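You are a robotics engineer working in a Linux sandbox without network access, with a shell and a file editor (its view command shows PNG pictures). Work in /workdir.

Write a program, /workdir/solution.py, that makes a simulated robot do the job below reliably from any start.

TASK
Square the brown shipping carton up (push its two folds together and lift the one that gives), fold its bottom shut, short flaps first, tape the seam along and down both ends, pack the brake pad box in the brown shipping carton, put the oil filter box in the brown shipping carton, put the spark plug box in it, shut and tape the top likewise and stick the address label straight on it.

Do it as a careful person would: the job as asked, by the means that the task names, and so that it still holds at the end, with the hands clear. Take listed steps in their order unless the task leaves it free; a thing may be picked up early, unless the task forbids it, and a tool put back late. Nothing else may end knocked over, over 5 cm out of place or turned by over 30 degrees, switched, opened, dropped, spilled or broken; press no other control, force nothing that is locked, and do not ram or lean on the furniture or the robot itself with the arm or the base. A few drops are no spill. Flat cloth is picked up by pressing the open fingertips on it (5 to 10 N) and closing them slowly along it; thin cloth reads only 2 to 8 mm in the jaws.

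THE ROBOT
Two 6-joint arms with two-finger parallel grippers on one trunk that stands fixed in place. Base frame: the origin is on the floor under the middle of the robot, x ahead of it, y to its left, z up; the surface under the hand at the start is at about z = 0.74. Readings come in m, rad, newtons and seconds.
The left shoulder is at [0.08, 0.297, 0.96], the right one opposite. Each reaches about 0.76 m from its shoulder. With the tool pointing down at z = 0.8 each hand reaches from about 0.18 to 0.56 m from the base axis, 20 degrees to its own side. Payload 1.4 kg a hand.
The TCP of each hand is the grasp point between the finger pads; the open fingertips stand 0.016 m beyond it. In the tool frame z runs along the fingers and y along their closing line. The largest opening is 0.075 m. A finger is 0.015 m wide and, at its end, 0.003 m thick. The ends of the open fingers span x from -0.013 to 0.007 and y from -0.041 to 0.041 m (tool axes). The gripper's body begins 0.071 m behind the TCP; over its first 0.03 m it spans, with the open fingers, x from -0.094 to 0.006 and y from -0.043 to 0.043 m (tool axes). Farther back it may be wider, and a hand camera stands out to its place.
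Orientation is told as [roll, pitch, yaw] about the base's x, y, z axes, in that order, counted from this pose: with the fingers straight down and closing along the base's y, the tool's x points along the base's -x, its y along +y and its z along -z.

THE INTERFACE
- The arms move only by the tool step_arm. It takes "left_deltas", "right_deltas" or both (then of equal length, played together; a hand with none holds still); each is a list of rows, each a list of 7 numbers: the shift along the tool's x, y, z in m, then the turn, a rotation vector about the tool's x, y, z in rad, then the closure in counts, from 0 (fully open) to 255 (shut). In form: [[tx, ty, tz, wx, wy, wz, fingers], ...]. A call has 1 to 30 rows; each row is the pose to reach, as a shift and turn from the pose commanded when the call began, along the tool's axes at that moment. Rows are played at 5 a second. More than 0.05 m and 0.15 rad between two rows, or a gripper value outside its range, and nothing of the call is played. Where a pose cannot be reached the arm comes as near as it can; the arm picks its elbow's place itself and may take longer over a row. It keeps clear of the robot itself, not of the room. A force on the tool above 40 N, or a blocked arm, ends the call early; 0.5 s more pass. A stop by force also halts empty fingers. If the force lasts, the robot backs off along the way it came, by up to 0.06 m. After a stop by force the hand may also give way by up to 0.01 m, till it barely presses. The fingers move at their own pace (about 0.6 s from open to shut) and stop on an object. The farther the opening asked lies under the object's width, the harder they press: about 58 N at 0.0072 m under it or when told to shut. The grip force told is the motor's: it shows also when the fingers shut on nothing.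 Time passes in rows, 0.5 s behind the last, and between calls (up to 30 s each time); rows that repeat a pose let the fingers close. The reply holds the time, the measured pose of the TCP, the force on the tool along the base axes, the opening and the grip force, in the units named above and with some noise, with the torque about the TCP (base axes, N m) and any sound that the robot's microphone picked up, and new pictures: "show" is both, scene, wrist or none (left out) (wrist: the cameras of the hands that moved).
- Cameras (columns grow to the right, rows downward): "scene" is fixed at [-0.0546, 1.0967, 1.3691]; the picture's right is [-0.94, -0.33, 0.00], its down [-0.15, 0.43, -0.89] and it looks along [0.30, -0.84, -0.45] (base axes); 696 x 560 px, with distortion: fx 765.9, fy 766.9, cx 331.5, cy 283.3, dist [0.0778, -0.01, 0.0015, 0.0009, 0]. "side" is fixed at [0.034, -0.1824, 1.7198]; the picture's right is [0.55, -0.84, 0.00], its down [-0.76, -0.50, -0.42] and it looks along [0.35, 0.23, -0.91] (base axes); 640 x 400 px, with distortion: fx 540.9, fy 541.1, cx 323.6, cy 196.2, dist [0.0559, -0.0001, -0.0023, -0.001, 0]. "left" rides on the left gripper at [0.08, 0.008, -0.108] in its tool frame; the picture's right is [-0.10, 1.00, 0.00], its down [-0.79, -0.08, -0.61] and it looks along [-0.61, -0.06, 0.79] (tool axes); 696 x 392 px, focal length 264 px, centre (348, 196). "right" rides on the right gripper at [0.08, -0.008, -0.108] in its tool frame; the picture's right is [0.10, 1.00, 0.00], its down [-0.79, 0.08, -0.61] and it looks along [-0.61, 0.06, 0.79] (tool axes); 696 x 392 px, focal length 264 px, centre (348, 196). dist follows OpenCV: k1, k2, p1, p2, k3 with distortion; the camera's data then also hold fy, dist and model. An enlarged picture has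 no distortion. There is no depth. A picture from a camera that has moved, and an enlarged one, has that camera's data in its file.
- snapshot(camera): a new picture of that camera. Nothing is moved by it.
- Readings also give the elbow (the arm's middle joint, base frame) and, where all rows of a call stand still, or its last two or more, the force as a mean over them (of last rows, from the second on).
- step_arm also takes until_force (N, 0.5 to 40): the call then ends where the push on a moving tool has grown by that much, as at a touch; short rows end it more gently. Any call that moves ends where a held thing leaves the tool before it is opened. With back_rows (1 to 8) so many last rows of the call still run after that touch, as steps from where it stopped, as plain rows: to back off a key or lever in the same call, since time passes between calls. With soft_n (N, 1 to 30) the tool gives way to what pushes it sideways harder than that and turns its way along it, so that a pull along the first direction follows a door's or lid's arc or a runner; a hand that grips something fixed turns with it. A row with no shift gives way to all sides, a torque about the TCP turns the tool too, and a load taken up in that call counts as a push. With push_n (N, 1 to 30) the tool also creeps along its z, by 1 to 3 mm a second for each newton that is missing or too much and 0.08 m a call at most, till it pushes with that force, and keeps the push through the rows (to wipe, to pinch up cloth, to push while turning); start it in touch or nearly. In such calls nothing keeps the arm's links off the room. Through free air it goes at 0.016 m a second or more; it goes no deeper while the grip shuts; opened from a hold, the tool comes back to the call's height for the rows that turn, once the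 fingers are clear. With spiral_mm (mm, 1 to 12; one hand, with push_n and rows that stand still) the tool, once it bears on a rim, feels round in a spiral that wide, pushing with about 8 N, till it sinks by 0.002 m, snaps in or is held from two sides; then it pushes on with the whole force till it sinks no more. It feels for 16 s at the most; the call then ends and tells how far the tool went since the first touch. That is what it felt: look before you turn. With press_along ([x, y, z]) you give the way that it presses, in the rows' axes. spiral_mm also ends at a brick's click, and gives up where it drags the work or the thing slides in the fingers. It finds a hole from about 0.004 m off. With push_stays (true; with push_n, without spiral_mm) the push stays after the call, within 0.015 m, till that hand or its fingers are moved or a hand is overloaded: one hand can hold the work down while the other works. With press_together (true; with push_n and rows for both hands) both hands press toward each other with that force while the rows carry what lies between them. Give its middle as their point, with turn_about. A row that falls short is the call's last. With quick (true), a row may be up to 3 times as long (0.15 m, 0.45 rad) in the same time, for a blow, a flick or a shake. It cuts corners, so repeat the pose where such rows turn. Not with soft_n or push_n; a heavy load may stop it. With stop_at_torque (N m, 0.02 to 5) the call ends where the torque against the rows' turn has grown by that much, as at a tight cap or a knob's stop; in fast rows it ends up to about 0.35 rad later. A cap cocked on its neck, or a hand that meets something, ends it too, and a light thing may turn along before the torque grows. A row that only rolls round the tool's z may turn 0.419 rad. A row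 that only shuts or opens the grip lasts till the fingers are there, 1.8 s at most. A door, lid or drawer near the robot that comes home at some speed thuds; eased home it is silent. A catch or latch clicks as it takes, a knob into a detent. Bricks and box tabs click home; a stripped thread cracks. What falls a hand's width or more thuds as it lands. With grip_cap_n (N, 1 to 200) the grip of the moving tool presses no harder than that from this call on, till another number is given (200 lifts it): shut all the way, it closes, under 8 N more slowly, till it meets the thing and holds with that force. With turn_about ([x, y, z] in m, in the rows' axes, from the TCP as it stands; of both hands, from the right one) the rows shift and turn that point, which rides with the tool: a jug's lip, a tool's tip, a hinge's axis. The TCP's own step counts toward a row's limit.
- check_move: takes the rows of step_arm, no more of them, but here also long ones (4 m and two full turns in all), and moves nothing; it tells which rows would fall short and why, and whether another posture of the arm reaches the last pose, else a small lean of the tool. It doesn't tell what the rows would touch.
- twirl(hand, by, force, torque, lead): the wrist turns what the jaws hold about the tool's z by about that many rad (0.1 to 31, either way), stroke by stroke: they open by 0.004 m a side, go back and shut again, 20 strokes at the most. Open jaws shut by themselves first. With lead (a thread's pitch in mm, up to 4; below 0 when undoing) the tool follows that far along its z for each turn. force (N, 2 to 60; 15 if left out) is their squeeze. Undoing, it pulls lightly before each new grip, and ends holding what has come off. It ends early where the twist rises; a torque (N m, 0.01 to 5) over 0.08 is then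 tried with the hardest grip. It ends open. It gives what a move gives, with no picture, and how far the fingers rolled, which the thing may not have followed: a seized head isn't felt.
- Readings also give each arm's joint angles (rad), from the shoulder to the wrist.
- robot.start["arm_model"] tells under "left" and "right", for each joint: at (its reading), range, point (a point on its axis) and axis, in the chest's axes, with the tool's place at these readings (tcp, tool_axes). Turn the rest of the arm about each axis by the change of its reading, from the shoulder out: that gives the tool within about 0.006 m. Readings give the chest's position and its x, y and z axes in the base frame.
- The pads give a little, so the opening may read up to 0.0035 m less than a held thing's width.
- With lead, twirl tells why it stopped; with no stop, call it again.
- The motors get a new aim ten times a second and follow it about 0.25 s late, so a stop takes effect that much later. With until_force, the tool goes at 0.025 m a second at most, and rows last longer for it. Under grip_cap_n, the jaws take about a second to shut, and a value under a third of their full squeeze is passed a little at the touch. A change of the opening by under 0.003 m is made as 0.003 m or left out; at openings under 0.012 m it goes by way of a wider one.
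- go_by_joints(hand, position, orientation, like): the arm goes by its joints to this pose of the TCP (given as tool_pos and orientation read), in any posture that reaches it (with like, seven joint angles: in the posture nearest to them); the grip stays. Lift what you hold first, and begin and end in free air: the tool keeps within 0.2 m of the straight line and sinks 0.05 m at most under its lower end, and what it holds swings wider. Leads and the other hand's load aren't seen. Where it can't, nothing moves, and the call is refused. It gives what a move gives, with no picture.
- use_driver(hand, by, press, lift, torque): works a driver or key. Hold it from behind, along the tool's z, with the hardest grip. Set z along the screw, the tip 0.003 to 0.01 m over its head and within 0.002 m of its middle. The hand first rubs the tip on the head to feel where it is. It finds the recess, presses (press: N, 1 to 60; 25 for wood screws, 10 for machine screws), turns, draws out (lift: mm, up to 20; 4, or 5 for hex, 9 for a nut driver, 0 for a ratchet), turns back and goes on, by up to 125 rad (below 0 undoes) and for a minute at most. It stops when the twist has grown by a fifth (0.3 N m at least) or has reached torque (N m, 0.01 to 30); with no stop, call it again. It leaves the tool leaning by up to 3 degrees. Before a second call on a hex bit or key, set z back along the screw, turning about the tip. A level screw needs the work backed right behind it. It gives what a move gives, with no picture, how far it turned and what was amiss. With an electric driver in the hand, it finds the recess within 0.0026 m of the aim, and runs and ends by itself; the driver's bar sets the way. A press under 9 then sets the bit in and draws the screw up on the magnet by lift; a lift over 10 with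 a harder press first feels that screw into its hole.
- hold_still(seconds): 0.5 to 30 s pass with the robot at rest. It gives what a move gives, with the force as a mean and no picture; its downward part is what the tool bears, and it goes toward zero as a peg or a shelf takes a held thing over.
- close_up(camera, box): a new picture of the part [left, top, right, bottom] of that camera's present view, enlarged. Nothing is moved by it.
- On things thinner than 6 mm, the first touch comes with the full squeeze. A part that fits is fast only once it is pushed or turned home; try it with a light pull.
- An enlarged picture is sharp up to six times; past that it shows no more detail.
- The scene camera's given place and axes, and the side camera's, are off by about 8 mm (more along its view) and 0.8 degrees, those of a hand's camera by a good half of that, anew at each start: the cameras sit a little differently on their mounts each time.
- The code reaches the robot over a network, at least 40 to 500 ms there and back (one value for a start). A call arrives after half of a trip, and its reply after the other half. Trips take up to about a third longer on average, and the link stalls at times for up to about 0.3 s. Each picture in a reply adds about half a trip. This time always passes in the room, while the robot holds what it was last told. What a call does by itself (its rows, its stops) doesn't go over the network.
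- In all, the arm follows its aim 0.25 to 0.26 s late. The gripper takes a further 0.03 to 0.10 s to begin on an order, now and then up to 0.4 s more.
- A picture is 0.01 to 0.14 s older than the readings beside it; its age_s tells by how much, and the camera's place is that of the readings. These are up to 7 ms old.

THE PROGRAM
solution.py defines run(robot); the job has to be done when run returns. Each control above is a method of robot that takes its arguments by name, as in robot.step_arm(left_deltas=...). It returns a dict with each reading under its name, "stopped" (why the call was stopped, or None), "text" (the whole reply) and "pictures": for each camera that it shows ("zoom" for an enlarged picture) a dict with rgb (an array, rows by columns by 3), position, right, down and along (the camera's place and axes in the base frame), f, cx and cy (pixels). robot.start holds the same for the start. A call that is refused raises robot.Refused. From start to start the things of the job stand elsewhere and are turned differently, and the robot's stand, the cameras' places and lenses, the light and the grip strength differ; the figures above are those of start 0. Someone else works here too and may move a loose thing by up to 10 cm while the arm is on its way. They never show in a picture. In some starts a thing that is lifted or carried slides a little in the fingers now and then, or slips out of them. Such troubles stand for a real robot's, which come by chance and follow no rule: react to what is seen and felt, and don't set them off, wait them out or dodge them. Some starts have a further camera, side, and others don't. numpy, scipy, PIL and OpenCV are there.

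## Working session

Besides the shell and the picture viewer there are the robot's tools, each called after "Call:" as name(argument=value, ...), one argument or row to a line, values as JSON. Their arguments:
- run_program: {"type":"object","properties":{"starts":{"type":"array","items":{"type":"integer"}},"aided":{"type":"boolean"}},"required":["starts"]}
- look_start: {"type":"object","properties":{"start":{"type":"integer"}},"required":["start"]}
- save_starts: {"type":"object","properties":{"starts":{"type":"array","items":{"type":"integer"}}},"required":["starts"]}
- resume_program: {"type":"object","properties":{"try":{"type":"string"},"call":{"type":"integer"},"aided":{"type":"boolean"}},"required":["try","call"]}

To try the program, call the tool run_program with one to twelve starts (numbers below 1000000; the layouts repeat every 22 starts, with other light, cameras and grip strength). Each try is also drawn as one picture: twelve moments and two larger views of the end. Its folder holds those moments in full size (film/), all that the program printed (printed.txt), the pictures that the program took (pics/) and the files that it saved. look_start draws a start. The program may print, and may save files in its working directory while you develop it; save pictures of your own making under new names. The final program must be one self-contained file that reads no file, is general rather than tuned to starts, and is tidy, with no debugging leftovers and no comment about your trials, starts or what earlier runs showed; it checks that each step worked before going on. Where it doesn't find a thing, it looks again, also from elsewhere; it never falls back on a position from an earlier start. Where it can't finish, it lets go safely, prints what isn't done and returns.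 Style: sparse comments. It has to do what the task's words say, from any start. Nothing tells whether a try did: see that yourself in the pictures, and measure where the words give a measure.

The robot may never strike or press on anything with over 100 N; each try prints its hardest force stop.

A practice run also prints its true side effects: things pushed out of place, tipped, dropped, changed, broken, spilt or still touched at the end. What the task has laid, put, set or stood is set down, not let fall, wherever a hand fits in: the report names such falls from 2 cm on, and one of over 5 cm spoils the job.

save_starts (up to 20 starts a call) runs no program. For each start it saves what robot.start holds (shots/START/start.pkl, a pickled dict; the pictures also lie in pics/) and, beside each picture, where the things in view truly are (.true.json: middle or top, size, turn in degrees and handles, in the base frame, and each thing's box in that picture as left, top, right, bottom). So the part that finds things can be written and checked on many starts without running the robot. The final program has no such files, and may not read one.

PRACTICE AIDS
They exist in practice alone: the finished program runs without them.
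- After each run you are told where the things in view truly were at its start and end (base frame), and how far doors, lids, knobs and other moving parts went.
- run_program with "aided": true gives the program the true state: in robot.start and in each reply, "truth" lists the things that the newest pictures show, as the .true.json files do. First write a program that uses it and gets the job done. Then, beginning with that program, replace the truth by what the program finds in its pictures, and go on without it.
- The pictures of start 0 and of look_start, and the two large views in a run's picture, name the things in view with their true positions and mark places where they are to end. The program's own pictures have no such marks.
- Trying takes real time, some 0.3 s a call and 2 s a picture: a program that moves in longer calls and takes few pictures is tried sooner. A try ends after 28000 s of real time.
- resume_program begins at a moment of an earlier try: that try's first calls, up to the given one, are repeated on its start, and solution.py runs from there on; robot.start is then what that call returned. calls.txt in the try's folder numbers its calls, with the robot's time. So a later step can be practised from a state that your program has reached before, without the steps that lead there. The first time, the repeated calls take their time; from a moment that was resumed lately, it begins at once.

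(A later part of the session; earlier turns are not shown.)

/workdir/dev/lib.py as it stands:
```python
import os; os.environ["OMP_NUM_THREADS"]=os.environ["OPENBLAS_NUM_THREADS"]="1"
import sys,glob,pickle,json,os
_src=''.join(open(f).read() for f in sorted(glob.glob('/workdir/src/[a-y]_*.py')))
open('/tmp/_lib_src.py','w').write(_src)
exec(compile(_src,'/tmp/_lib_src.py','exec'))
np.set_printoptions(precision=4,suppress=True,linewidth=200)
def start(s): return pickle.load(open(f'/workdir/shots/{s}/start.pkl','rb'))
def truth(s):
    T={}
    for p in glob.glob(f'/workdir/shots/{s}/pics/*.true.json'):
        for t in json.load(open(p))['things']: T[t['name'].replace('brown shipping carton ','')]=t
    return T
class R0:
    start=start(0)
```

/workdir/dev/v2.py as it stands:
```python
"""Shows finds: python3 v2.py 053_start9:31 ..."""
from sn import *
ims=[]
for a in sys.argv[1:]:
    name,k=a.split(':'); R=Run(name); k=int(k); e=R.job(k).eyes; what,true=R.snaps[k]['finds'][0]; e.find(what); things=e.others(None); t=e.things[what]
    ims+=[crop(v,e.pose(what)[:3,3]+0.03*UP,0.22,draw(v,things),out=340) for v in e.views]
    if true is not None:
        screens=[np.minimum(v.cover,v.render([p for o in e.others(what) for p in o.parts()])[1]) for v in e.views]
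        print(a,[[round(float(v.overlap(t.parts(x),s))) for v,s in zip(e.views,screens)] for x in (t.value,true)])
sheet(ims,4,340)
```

```bash
cd /workdir/dev; python3 lg.py ../runs/062_start51 550 566 left spark | grep -v snap | cut -c1-190; grep flaws ../runs/062_start18/out.txt ../runs/061_start18/out.txt; python3 v2.py 062_start18:51 062_start51:52
```

```text
550 step t=745.8 n=4 | l tip=[0.55  0.22  0.775] e=[-32   1 -33] F=[-2 -1  1] w=0.0554 g=0.2 | spark plu [0.604, 0.23, 0.752] y-113.0 t0  
551 step t=746.8 n=2 | l tip=[0.536 0.224 0.747] e=[-45   5 -61] F=[ 2 -3  0] w=0.0554 g=0.1 | spark plu [0.604, 0.23, 0.752] y-113.0 t0  
552 step t=747.9 n=2 | l tip=[0.536 0.228 0.749] e=[-45   9 -60] F=[-6  0  2] w=0.0554 g=0.1 | spark plu [0.604, 0.23, 0.752] y-113.0 t0  
553 step t=749.3 n=2 | l tip=[0.534 0.226 0.747] e=[-47   7 -61] F=[6 1 3] w=0.0554 g=0.2 | spark plu [0.604, 0.23, 0.752] y-113.0 t0  
558 step t=752.0 n=4 | l tip=[0.536 0.225 0.747] e=[-57   9 -36] F=[-6  2  8] w=0.0551 g=0.1 | spark plu [0.604, 0.23, 0.752] y-113.0 t0  
559 step t=753.1 n=2 | l tip=[0.535 0.225 0.746] e=[-58   9 -37] F=[-6  1  9] w=0.0551 g=0.0 | spark plu [0.604, 0.23, 0.752] y-113.0 t0  
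560 step t=754.1 n=2 | l tip=[0.535 0.225 0.746] e=[-58   9 -37] F=[-6  2  9] w=0.0551 g=0.0 | spark plu [0.604, 0.23, 0.752] y-113.0 t0  
561 step t=755.1 n=2 | l tip=[0.535 0.225 0.746] e=[-58   9 -37] F=[-6  2  8] w=0.0551 g=0.1 | spark plu [0.604, 0.23, 0.752] y-113.0 t0  
562 step t=756.8 n=5 | l tip=[0.535 0.226 0.745] e=[-58  10  -8] F=[-5  2 17] w=0.0548 g=0.1 | spark plu [0.604, 0.23, 0.752] y-113.0 t0  
563 step t=757.9 n=2 | l tip=[0.536 0.225 0.745] e=[-57  10  -8] F=[-1  0 19] w=0.0545 g=0.0 | spark plu [0.604, 0.23, 0.752] y-113.0 t0  
564 step t=758.9 n=2 | l tip=[0.537 0.226 0.744] e=[-56  11  -9] F=[ 0  0 20] w=0.0545 g=0.1 | spark plu [0.604, 0.23, 0.752] y-113.0 t0  
565 step t=759.9 n=2 | l tip=[0.537 0.226 0.745] e=[-56  11  -8] F=[ 0  1 21] w=0.0545 g=0.0 | spark plu [0.604, 0.23, 0.752] y-113.0 t0  
566 step t=764.2 n=5 | l tip=[0.561 0.217 0.739] e=[-34   2 -14] F=[-6  0 16] w=0.0 g=9.2 | spark plu [0.604, 0.23, 0.752] y-113.0 t0  
../runs/062_start18/out.txt:flaws left [ -3   7  -2  -3 -12 -19   0   0   1   4 -13  18  18]
../runs/062_start18/out.txt:flaws right [ -5   5   5  24 -19  28  -1   0  -1   2 -12  17  18]
../runs/061_start18/out.txt:flaws left [ -4   7  -1  -4 -12 -21   0   0   1   4 -13  17  19]
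../runs/061_start18/out.txt:flaws right [ -6   5   6  23 -18  29  -1   0  -1   3 -11  17  18]
062_start18:51 [[26, 3, 342, 3], [26, 3, 333, 3]]
062_start51:52 [[43, 0, 108, 0], [42, 0, 107, 0]]
```

View /tmp/m.png

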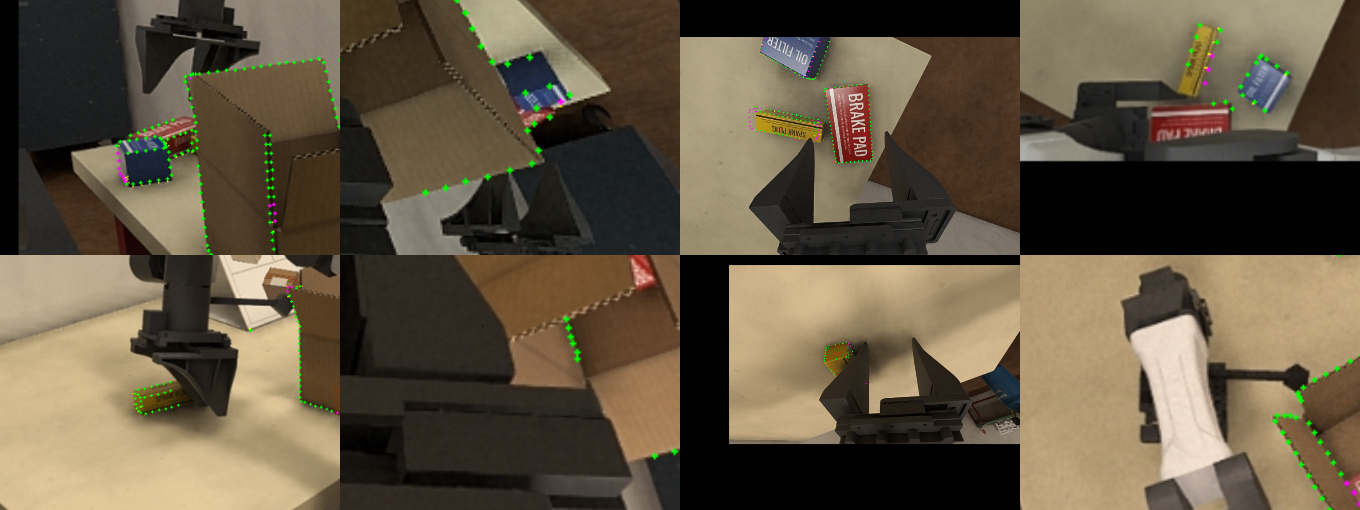

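```bash
cd /workdir && wc -l src/*.py dev/hooks.py && cat dev/b.sh dev/y1.py
```

```text
   128 src/a_geom.py
   219 src/b_arm.py
   296 src/c_motion.py
   104 src/d_things.py
   315 src/e_vision.py
    61 src/f_models.py
   235 src/g_eyes.py
   153 src/h_move.py
   195 src/i_fold.py
   190 src/j_tape.py
   111 src/k_pack.py
    98 src/l_label.py
   264 src/y_job.py
     4 src/z_run.py
   172 dev/hooks.py
  2545 total
#!/bin/sh
# usage: dev/b.sh experiment.py [state.pkl]
cd /workdir
cat src/[a-y]_*.py dev/hooks.py > solution.py
if [ -n "$2" ]; then python3 -c "import sys,zlib,base64;print('STATE=%r'%base64.b64encode(zlib.compress(open('$2','rb').read())).decode())" >> solution.py; fi
cat $1 >> solution.py
python3 -c "import solution"
def run(robot):
    job = begin(robot)
    try: job.run()
    except Exception: print(traceback.format_exc())
    finally: save()
```

```bash
cd /workdir && cat src/y_job.py src/z_run.py
```

```text
# ---------------------------------------------------------------- the job

LOOSE = ("carton", "gun", *GOODS)


class Job(Worker):
    def __init__(self, robot):
        body = Body(robot)
        super().__init__(body, Eyes(body))
        self.taped = set()
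        self.mover, self.folder, self.taper, self.packer, self.labeller = (
            kind(self.body, self.eyes) for kind in (Mover, Folder, Taper, Packer, Labeller))

    def on_table(self, points):
        """How far the points stay inside the table's edges."""
        local = apply(inv(self.eyes.pose("table")), points) - TABLETOP / 2 * (1, 0, 0)
        return (TABLETOP / 2 - np.abs(local))[..., :2].min(-1)

    def standing_merits(self, spot, half, overhang=0.0):
        rim = apply(spot, [(x * half[0], y * half[1], z) for x in np.linspace(-1, 1, 7) for y in np.linspace(-1, 1, 7) for z in (0.01, 0.07)])
        yield (self.on_table(rim).min() + overhang) / 0.012
        yield min(box_distance(rim, box).min() for name, box in self.body.boxes.items() if name.startswith(("feeder", "leaflet"))) / 0.035

    @staticmethod
    def first_turn(start, end):
        return [start @ pose((-0.015, 0, HEIGHTS[0])), end @ pose(0.16 * UP, ry(rad(70)))]

    def turning_merits(self, spot):
        yield from self.standing_merits(spot, (0.08, 0.11))
        L = shifted(spot, HEIGHTS[3] * UP)
        yield 0.5 + self.body.merit("left", [self.packer.lowered(L, name, 1, 0) for name in GOODS], ("table", *LOOSE), 0)
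        yield from (self.mover.best_pinch(side, self.first_turn(spot, spot), LOOSE)[1] for side in SIDES)

    def squaring_merits(self, B):
        body, folder = self.body, self.folder
        yield from self.standing_merits(B @ pose((0, -WIDTH / 2, 0)), (0.127, 0.18), 0.06)
        yield body.merit("right", [shifted(folder.on_fold(B, 0), -0.016 * B[:3, 1]), folder.on_fold(B, rad(140))], ("table", *LOOSE), 0)
        yield body.merit("left", [folder.backstop(B)], ("table", *LOOSE), 0)
        yield from (0.15 + self.mover.best_pinch(side, self.first_turn(B, self.turn_spot), LOOSE)[1] for side in SIDES)

    def taping_merits(self, spot):
        yield from self.standing_merits(spot, (0.08, 0.11), 0.035)
        for height in HEIGHTS[1::2]:
            yield from self.taper.merits(shifted(spot, height * UP), LOOSE)
            frames = [shifted(blend(self.turn_spot, spot, t), (height + rise) * UP) for t, rise in ((0, 0.015), (0.5, 0.04), (0.75, 0.04), (1, 0.015))]
            yield from (self.mover.best_pinch(side, frames, LOOSE)[1] for side in SIDES)

    def station_merits(self, S):
        balls = apply(S, GUN_BALLS[:, :3])
        yield self.on_table(balls[5:]).min() / 0.02
        yield (box_distance(balls, self.body.boxes["feeder"]) - GUN_BALLS[:, 3]).min() / 0.025
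        yield self.body.merit("right", [shifted(S @ Taper.GRASP, z * UP) for z in (0, 0.08)], ("table", *LOOSE))

    def plan(self):
        """Chooses where the carton is squared, turned and taped, and where the gun lies ready to hand."""
        def spots(xs, ys, yaws, liked):
            numbers = sorted(itertools.product(xs, ys, np.radians(yaws)), key=lambda p: np.linalg.norm((p - liked) * (1, 1, 0.2)))
            return [on_table(p) for p in numbers]
        self.turn_spot, m1 = choose(spots(np.arange(0.35, 0.5, 0.01), np.arange(0.02, 0.17, 0.02), [0, -10, 10], vec(0.37, 0.02, 0)), self.turning_merits, 0.6)
        here = vec(*self.carton.floor()[:2, 3], 0)
        self.flat_spot, self.flat_merit = choose(spots(np.arange(0.36, 0.5, 0.02), np.arange(-0.02, 0.2, 0.02), [0, 10, 20], here), self.squaring_merits, 0.8)
        self.tape_spot, m3 = choose(spots(np.arange(0.36, 0.52, 0.02), np.arange(-0.12, 0.1, 0.02), range(25, 76, 5), vec(0.44, -0.06, rad(55))),
                                    self.taping_merits, 0.8)
        x, y, _ = apply(self.eyes.pose("gun"), ROLL)
        stations = spots(x + np.arange(-0.24, 0.01, 0.04), y + np.arange(-0.06, 0.1, 0.03), [25, 35, 45, 55], vec(x, y, rad(35)))
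        self.gun_station, m4 = choose(stations @ pose(-ROLL * (1, 1, 0)), self.station_merits, 0.7)
        for S, m in ((self.turn_spot, self.turning_merits), (self.flat_spot, self.squaring_merits), (self.tape_spot, self.taping_merits), (self.gun_station, self.station_merits)):  # dev
            print('spot', m.__name__[:4], S[:2, 3].round(2), round(deg(azimuth(S[:3, 0]))), np.minimum(1, np.round(list(m(S)), 1)))  # dev

    @staticmethod
    def clearance(name, T, zones):
        """How far a box at this pose keeps from the zones."""
        rim = apply(T, GOODS[name] / 2 * np.array(list(itertools.product((-1, 0, 1), (-1, 1), (0, 2)))))
        return min(box_distance(rim, zone).min() for zone in zones)

    def free_places(self, name, zones, merit_of, waiting=0):
        """Poses for a box, the best first: of good merit, well clear of all else, and leaving room for the boxes that wait."""
        zones = zones + [(T, half + 0.017 * (other in GOODS)) for other, (T, half) in self.body.boxes.items() if other not in (name, "table")]
        grid = itertools.product(np.arange(0.26, 0.66, 0.03), np.arange(-0.05, 0.56, 0.025), np.radians(range(-180, 180, 30)))
        rated = [(P, self.clearance(name, P, zones) / 0.03) for P in map(on_table, grid) if self.on_table(P[:3, 3]) > 0.045]
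        rated = [(P, min(merit, merit_of(P) + 0.05)) for P, merit in rated if merit > 0.4]
        rated = [(P, merit) for P, merit in rated if merit > 0.4]
        points = np.array([P[:2, 3] for P, _ in rated])

        def worth(P, merit):
            spread = np.linalg.norm(points - P[:2, 3], axis=1).max() / (0.11 * waiting) if waiting else 1
            return min(1, merit, spread) - 0.5 * math.dist(P[:2, 3], (0.38, 0.38))
        return [P for P, _ in sorted(rated, key=lambda place: -worth(*place))]

    def park(self, zones):
        """Moves the boxes out of the zones and to where the left hand can pack them from; the right hand passes far ones on."""
        packer = self.packer

        def misplaced():
            return [name for name in GOODS if self.clearance(name, self.eyes.pose(name), zones) < 0
                    or packer.handy(name, self.eyes.pose(name), self.turn_spot) < 0.2]

        def act(_):
            names = misplaced()
            for side, name in itertools.product(SIDES, names):
                if side == "left":
                    goals = self.free_places(name, zones, lambda P: packer.handy(name, P, self.turn_spot), len(names) - 1)
                else:
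                    goals = self.free_places(name, [], lambda P: max(packer.ease("left", name, P @ H) for H in packer.grasps(name, (30,))))
                plan, merit = packer.plan_shift(side, name, goals)
                print('park', name, side, len(goals), merit)  # dev
                if merit > 0.1:
                    return packer.shift_box(side, name, *plan)
            raise Failed("a box is out of the hands' reach")
        self.achieve("bring the goods to hand", lambda: not misplaced(), act, 9)

    def hand_zones(self, spot):
        """Where the left hand will be when it turns the carton that stands on this spot."""
        frames = self.first_turn(spot, self.turn_spot)
        hand = frames[0] @ self.mover.pinching("left", *self.mover.best_pinch("left", frames, LOOSE)[0], LENGTH / 2 + 0.02)
        return [(hand @ pose(ball[:3]), np.full(3, ball[3] + 0.013)) for ball in PALM if ball[3] > 0.02]

    def work_zones(self):
        B, target = self.carton.floor(), self.flat_spot
        zones = [(blend(B, target, t) @ pose((0, -WIDTH / 2, 0)), vec(0.137, 0.19, 1)) for t in (0.3, 0.6, 1)]
        zones += [(target @ pose((0, 0.1, 0)), vec(0.1, 0.08, 1)), (self.turn_spot, vec(0.137, 0.17, 1)), (self.tape_spot, vec(0.12, 0.17, 1))]
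        return zones + self.hand_zones(target) + self.hand_zones(self.turn_spot)

    def achieve(self, what, done, act, tries=3):
        """Acts until a look shows that the step is done; the act is told how often it has failed."""
        failures = moves = 0
        while not done():
            if failures >= tries or moves > 5:
                raise Failed(f"could not {what}")
            try:
                act(failures)
                self.eyes.look()
            except Moved as trouble:
                print(trouble)
                moves += 1
                continue
            except Failed as trouble:
                print(f"trying to {what}: {trouble}")
                self.recover()
            failures += 1
        self.mark(what)

    def recover(self):
        body, eyes = self.body, self.eyes
        for side in SIDES[::-1]:
            with contextlib.suppress(Failed):
                body.withdraw(side)
        lost = {arm.load: arm for arm in body.arm.values() if arm.load in eyes.things and arm.width < 0.008}
        for name, arm in lost.items():
            eyes.put(name, eyes.pose(name))
            arm.let_go()
        eyes.look()
        for name in lost:
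            eyes.take(name)
            if name not in GOODS or not self.packer.inside(name):
                eyes.put(name, eyes.pose(name))
                eyes.look(name)
        for side, arm in body.arm.items():
            if arm.load in GOODS:
                self.packer.put_on_table(side, arm.load, eyes.pose(arm.load))

    def bring_gun(self, goal):
        self.achieve("move the tape gun", lambda: not self.body.right.load and near(self.eyes.pose("gun"), goal, 0.02, 0.15),
                     lambda _: self.taper.shift_gun(goal))

    def square(self):
        def act(failures):
            self.park(self.zones)
            self.achieve("slide the flat carton", lambda: near(self.carton.floor(), self.flat_spot, 0.03, 0.15)
                         and min(self.squaring_merits(self.carton.floor())) > self.flat_merit / 2, lambda _: self.mover.slide_flat(self.flat_spot))
            B = self.folder.open_carton((0.005, 0.004, 0.0065, 0.003, 0.008)[failures])
            if B is not None:
                self.folder.overbend(B)
        self.achieve("square the carton", lambda: self.carton.angle > rad(74), act, 5)

    def turn_to(self, turns):
        def act(failures):
            if failures:
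                with contextlib.suppress(Failed):
                    self.park(self.zones + self.hand_zones(on_table(carton_numbers(self.carton))))
            self.mover.turn(self.turn_spot)
        self.achieve("turn the carton", lambda: self.carton.turns() == turns, act, 6)

    def place(self, spot, slack=1.0):
        self.achieve("place the carton", lambda: near(on_table(carton_numbers(self.carton)), spot, 0.022 * slack, 0.11 * slack),
                     lambda _: self.mover.place(spot), 5)

    def fold(self, what, walls, done, act):
        self.eyes.loosen(*walls)
        self.achieve(what, done, act, 4)
        self.eyes.loosen()

    def shut(self):
        def fold_long(_):
            self.place(self.tape_spot, 1.5)
            self.folder.fold_long(side)
        self.fold("fold the short flaps", SIDES, lambda: min(self.carton.short_flaps()) > 84, lambda failures: self.folder.fold_short(150 + 4 * failures))
        self.place(self.tape_spot)
        for side in SIDES:
            self.fold("fold a long flap", [self.carton.long_wall(side)], lambda: self.carton.long_flap(side) > rad(38), fold_long)

    def tape(self):
        def act(_):
            try:
                self.bring_gun(self.gun_station)
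                self.place(self.tape_spot, 1.5 if min(self.taper.merits(self.carton.level(), LOOSE)) > 0.45 else 0.5)
                self.taper.tape()
                self.bring_gun(self.gun_station)
                self.taper.inspect()
            except Failed:
                self.carton.fold(55, "front", "back")
                self.eyes.loosen("front", "back")
                raise
            self.taped.add(self.carton.upper_end())
        self.achieve("tape the seam", lambda: self.carton.upper_end() in self.taped, act)

    def pack(self):
        self.fold("spread the short flaps", SIDES, lambda: max(self.carton.short_flaps()) < -12, lambda _: self.folder.spread_short())
        for name in GOODS:
            self.achieve(f"pack the {name}", lambda: self.packer.inside(name), lambda _: self.packer.pack(name))

    def prepare(self):
        self.eyes.survey()
        self.plan()
        self.zones = self.work_zones()
        self.bring_gun(self.gun_station)

    def turn_over(self):
        self.place(self.turn_spot)
        self.turn_to(2)
        self.turn_to(3)

    def label(self):
        self.place(self.turn_spot)
        self.achieve("stick the label on", self.labeller.stuck, lambda _: self.labeller.stick())
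        self.labeller.inspect()

    def let_go(self):
        """Sets down what the hands hold and takes them clear."""
        for step in (self.recover, lambda: self.taper.home is None or self.bring_gun(self.taper.home), self.body.rest):
            with contextlib.suppress(Failed):
                step()

    def run(self):
        steps = {"find the things": self.prepare,
                 "square the carton": self.square,
                 "turn its bottom up": lambda: self.turn_to(1),
                 "fold the bottom shut": self.shut,
                 "tape the bottom": self.tape,
                 "turn the carton over": self.turn_over,
                 "pack the goods": self.pack,
                 "fold the top shut": self.shut,
                 "tape the top": self.tape,
                 "put the tape gun back": lambda: self.bring_gun(self.taper.home),
                 "stick the label on": self.label}
        for k, step in enumerate(steps.values()):
            try:
                step()
            except Failed as trouble:
                print(f"Stopped: {trouble}. Not done: {', '.join(list(steps)[k:])}.")
                return self.let_go()
        print("The carton is packed, taped and labelled.")


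def run(robot):
    Job(robot).run()
```

```bash
cd /workdir && cat src/k_pack.py
```

```text
# ---------------------------------------------------------------- the goods

class Packer(Worker):
    # Where each box goes: across and along the carton, the hand's pitch in degrees, and the grip's offset from its middle.
    # The two long boxes are set against the end walls, so that neither comes to lie on the other.
    PLACES = {"brake pad box": (-0.034, 0.057, -15, 0.003), "oil filter box": (0.038, -0.012, 0, 0.0),
              "spark plug box": (-0.026, -0.06, 15, -0.015)}

    @staticmethod
    def grasps(name, pitches, offset=0.0):
        """Tool poses that take a box across its width, in its frame on the table."""
        size = GOODS[name]
        turns = range(4) if size[0] == size[1] else (0, 2)
        return [pose(R=rz(k * math.pi / 2)) @ tip_at(vec(offset, 0, max(0.011, size[2] - 0.02)), down(0, rad(pitch)))
                for pitch in pitches for k in turns]

    def packing_grasps(self, name):
        return self.grasps(name, self.PLACES[name][2:3], self.PLACES[name][3])

    def ease(self, side, name, T):
        return self.body.merit(side, [T, shifted(T, 0.06 * UP)], ("table", name), min(OPEN, GOODS[name][1] + 0.03))

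    def handy(self, name, P, spot):
        """How well the left hand could take the box here once the open carton stands on the spot."""
        carton = shifted(spot, 0.15 * UP), vec(0.08, 0.165, 0.02)
        return max(self.body.merit("left", [P @ H, shifted(P @ H, 0.06 * UP)], ("table", "carton", name), OPEN, extra=[carton])
                   for H in self.packing_grasps(name))

    def pick(self, side, name, H, skew=0.0):
        """Takes a box; with a skew, the closing jaws turn it by that much."""
        body, arm, size = self.body, self.body.arm[side], GOODS[name]
        opening, reach, askew = min(OPEN, size[1] + 0.03), (size[0] - size[1]) / 2, pose(R=rz(skew)) @ H
        self.approach(name, **{side: shifted(self.eyes.pose(name) @ askew, 0.06 * UP)}, grip={side: opening})
        T = self.eyes.pose(name) @ askew
        self.straddle(side, name, shifted(T, 0.002 * UP))
        if np.abs(body.grip(side, SHUT, 12) - size[1:]).min() > 0.008:
            body.grip(side, opening)
            raise Failed(f"the jaws missed the {name}")
        self.eyes.take(name)
        self.H, arm.load = H, name
        arm.carried = np.array([(*apply(inv(H), (x, 0, size[2] / 2)), size[1] * 0.6) for x in (-reach, 0, reach)])
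        body.move(**{side: shifted(T, 0.05 * UP)})

    def set_down(self, side, name, T):
        """Lowers the box until it stands, lets go and draws the fingers out."""
        body = self.body
        body.move(**{side: shifted(T, 0.012 * UP)}, speed=0.06)
        body.touch(side, -0.025 * UP)
        print('set down', body.arm[side].pose[:3, 3] - T[:3, 3])  # dev
        body.arm[side].let_go()
        body.grip(side, GOODS[name][1] + 0.01)
        body.move(**{side: eased(side, shifted(body.arm[side].aim, 0.055 * UP))}, speed=0.08)

    def plan_shift(self, side, name, goals):
        """The grasp, skew and the earliest of the goals with which a hand moves a box best, and their merit."""
        T, plans = self.eyes.pose(name), []
        apart = self.body.room(side, ("",), OPEN, solve(OTHER[side], REST[OTHER[side]])[0])

        def merits(T):
            yield self.ease(side, name, T)
            yield (apart(solve(side, T)[0][None]).min() - 0.04) / 0.05
        for skew, lean in itertools.product((0, 0.2, -0.2, 0.38, -0.38), (0, 0.15, -0.15)):
            for H in pose(0.013 * UP, rx(lean)) @ pose(-0.012 * UP) @ self.grasps(name, (0, 15, -15, 30, 45, 58)):
                plans.append((min(*merits(T @ pose(R=rz(skew)) @ H), 0.6 - abs(skew) / 2 - abs(lean)), H, skew))
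        best = None, 0.0
        for merit, H, skew in sorted(plans, key=lambda plan: -plan[0])[:12]:
            if merit > best[1] + 0.05:
                P, merit = choose(goals, lambda P: merits(P @ H), merit)
                best = max(best, ((H, skew, P), merit), key=lambda plan: plan[1])
        return best

    def shift_box(self, side, name, H, skew, P):
        print('shift', name, side, skew, P[:3, 3])  # dev
        self.pick(side, name, H, skew)
        self.put_on_table(side, name, P)

    def put_on_table(self, side, name, P):
        self.body.go(**{side: shifted(P @ self.H, 0.05 * UP)})
        self.set_down(side, name, P @ self.H)
        self.eyes.put(name, P)
        self.eyes.look(name)

    def inside(self, name):
        """Whether the box has left the table and the hand, and the last pictures show its colour in the carton."""
        floor = np.mgrid[-0.07:0.071:0.005, -0.1:0.101:0.005, 0:1].reshape(3, -1).T + (GOODS[name][2] - HINGE["left"]) * UP
        shown = self.eyes.showing(apply(self.carton.level(), floor), COLOURS[self.eyes.things[name].prisms[0].colour])
        share = (shown.filled(0) > 0.6).sum() * 0.005 ** 2 / GOODS[name][:2].prod()
        print('inside', name, share, shown.mask.mean())  # dev
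        return name not in (*self.eyes.placed, self.body.left.load) and share > 0.15

    def lowered(self, L, name, share, height):
        """The left hand with a box at this height over the carton's floor, and by this share of the way out to its side."""
        across, along, _, _ = self.PLACES[name]
        R = leaning(rz(rad(-90)), vec(-1, 0, 0), share * across * 5)
        return eased("left", L @ pose((share * across, (0.82 + 0.18 * share) * along, height - HINGE["left"]), R) @ self.packing_grasps(name)[0])

    def pack(self, name):
        body = self.body
        if body.left.load != name:
            self.pick("left", name, max(self.packing_grasps(name), key=lambda H: self.ease("left", name, self.eyes.pose(name) @ H)))
        self.approach("carton", left=self.lowered(self.carton.level(), name, 0.2, 0.2))
        at = functools.partial(self.lowered, self.carton.level(), name)
        body.move(left=[at(0.2, 0.14), at(0.2, 0.085)], speed=0.08)
        body.move(left=at(1, 0.055), speed=0.05, hold=1)
        body.settle("left")
        self.check('inside')
        self.set_down("left", name, at(1, 0))
        body.move(left=[at(0.2, height) for height in (0.085, 0.14, 0.2)], speed=0.1)
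        self.check('packed')
```

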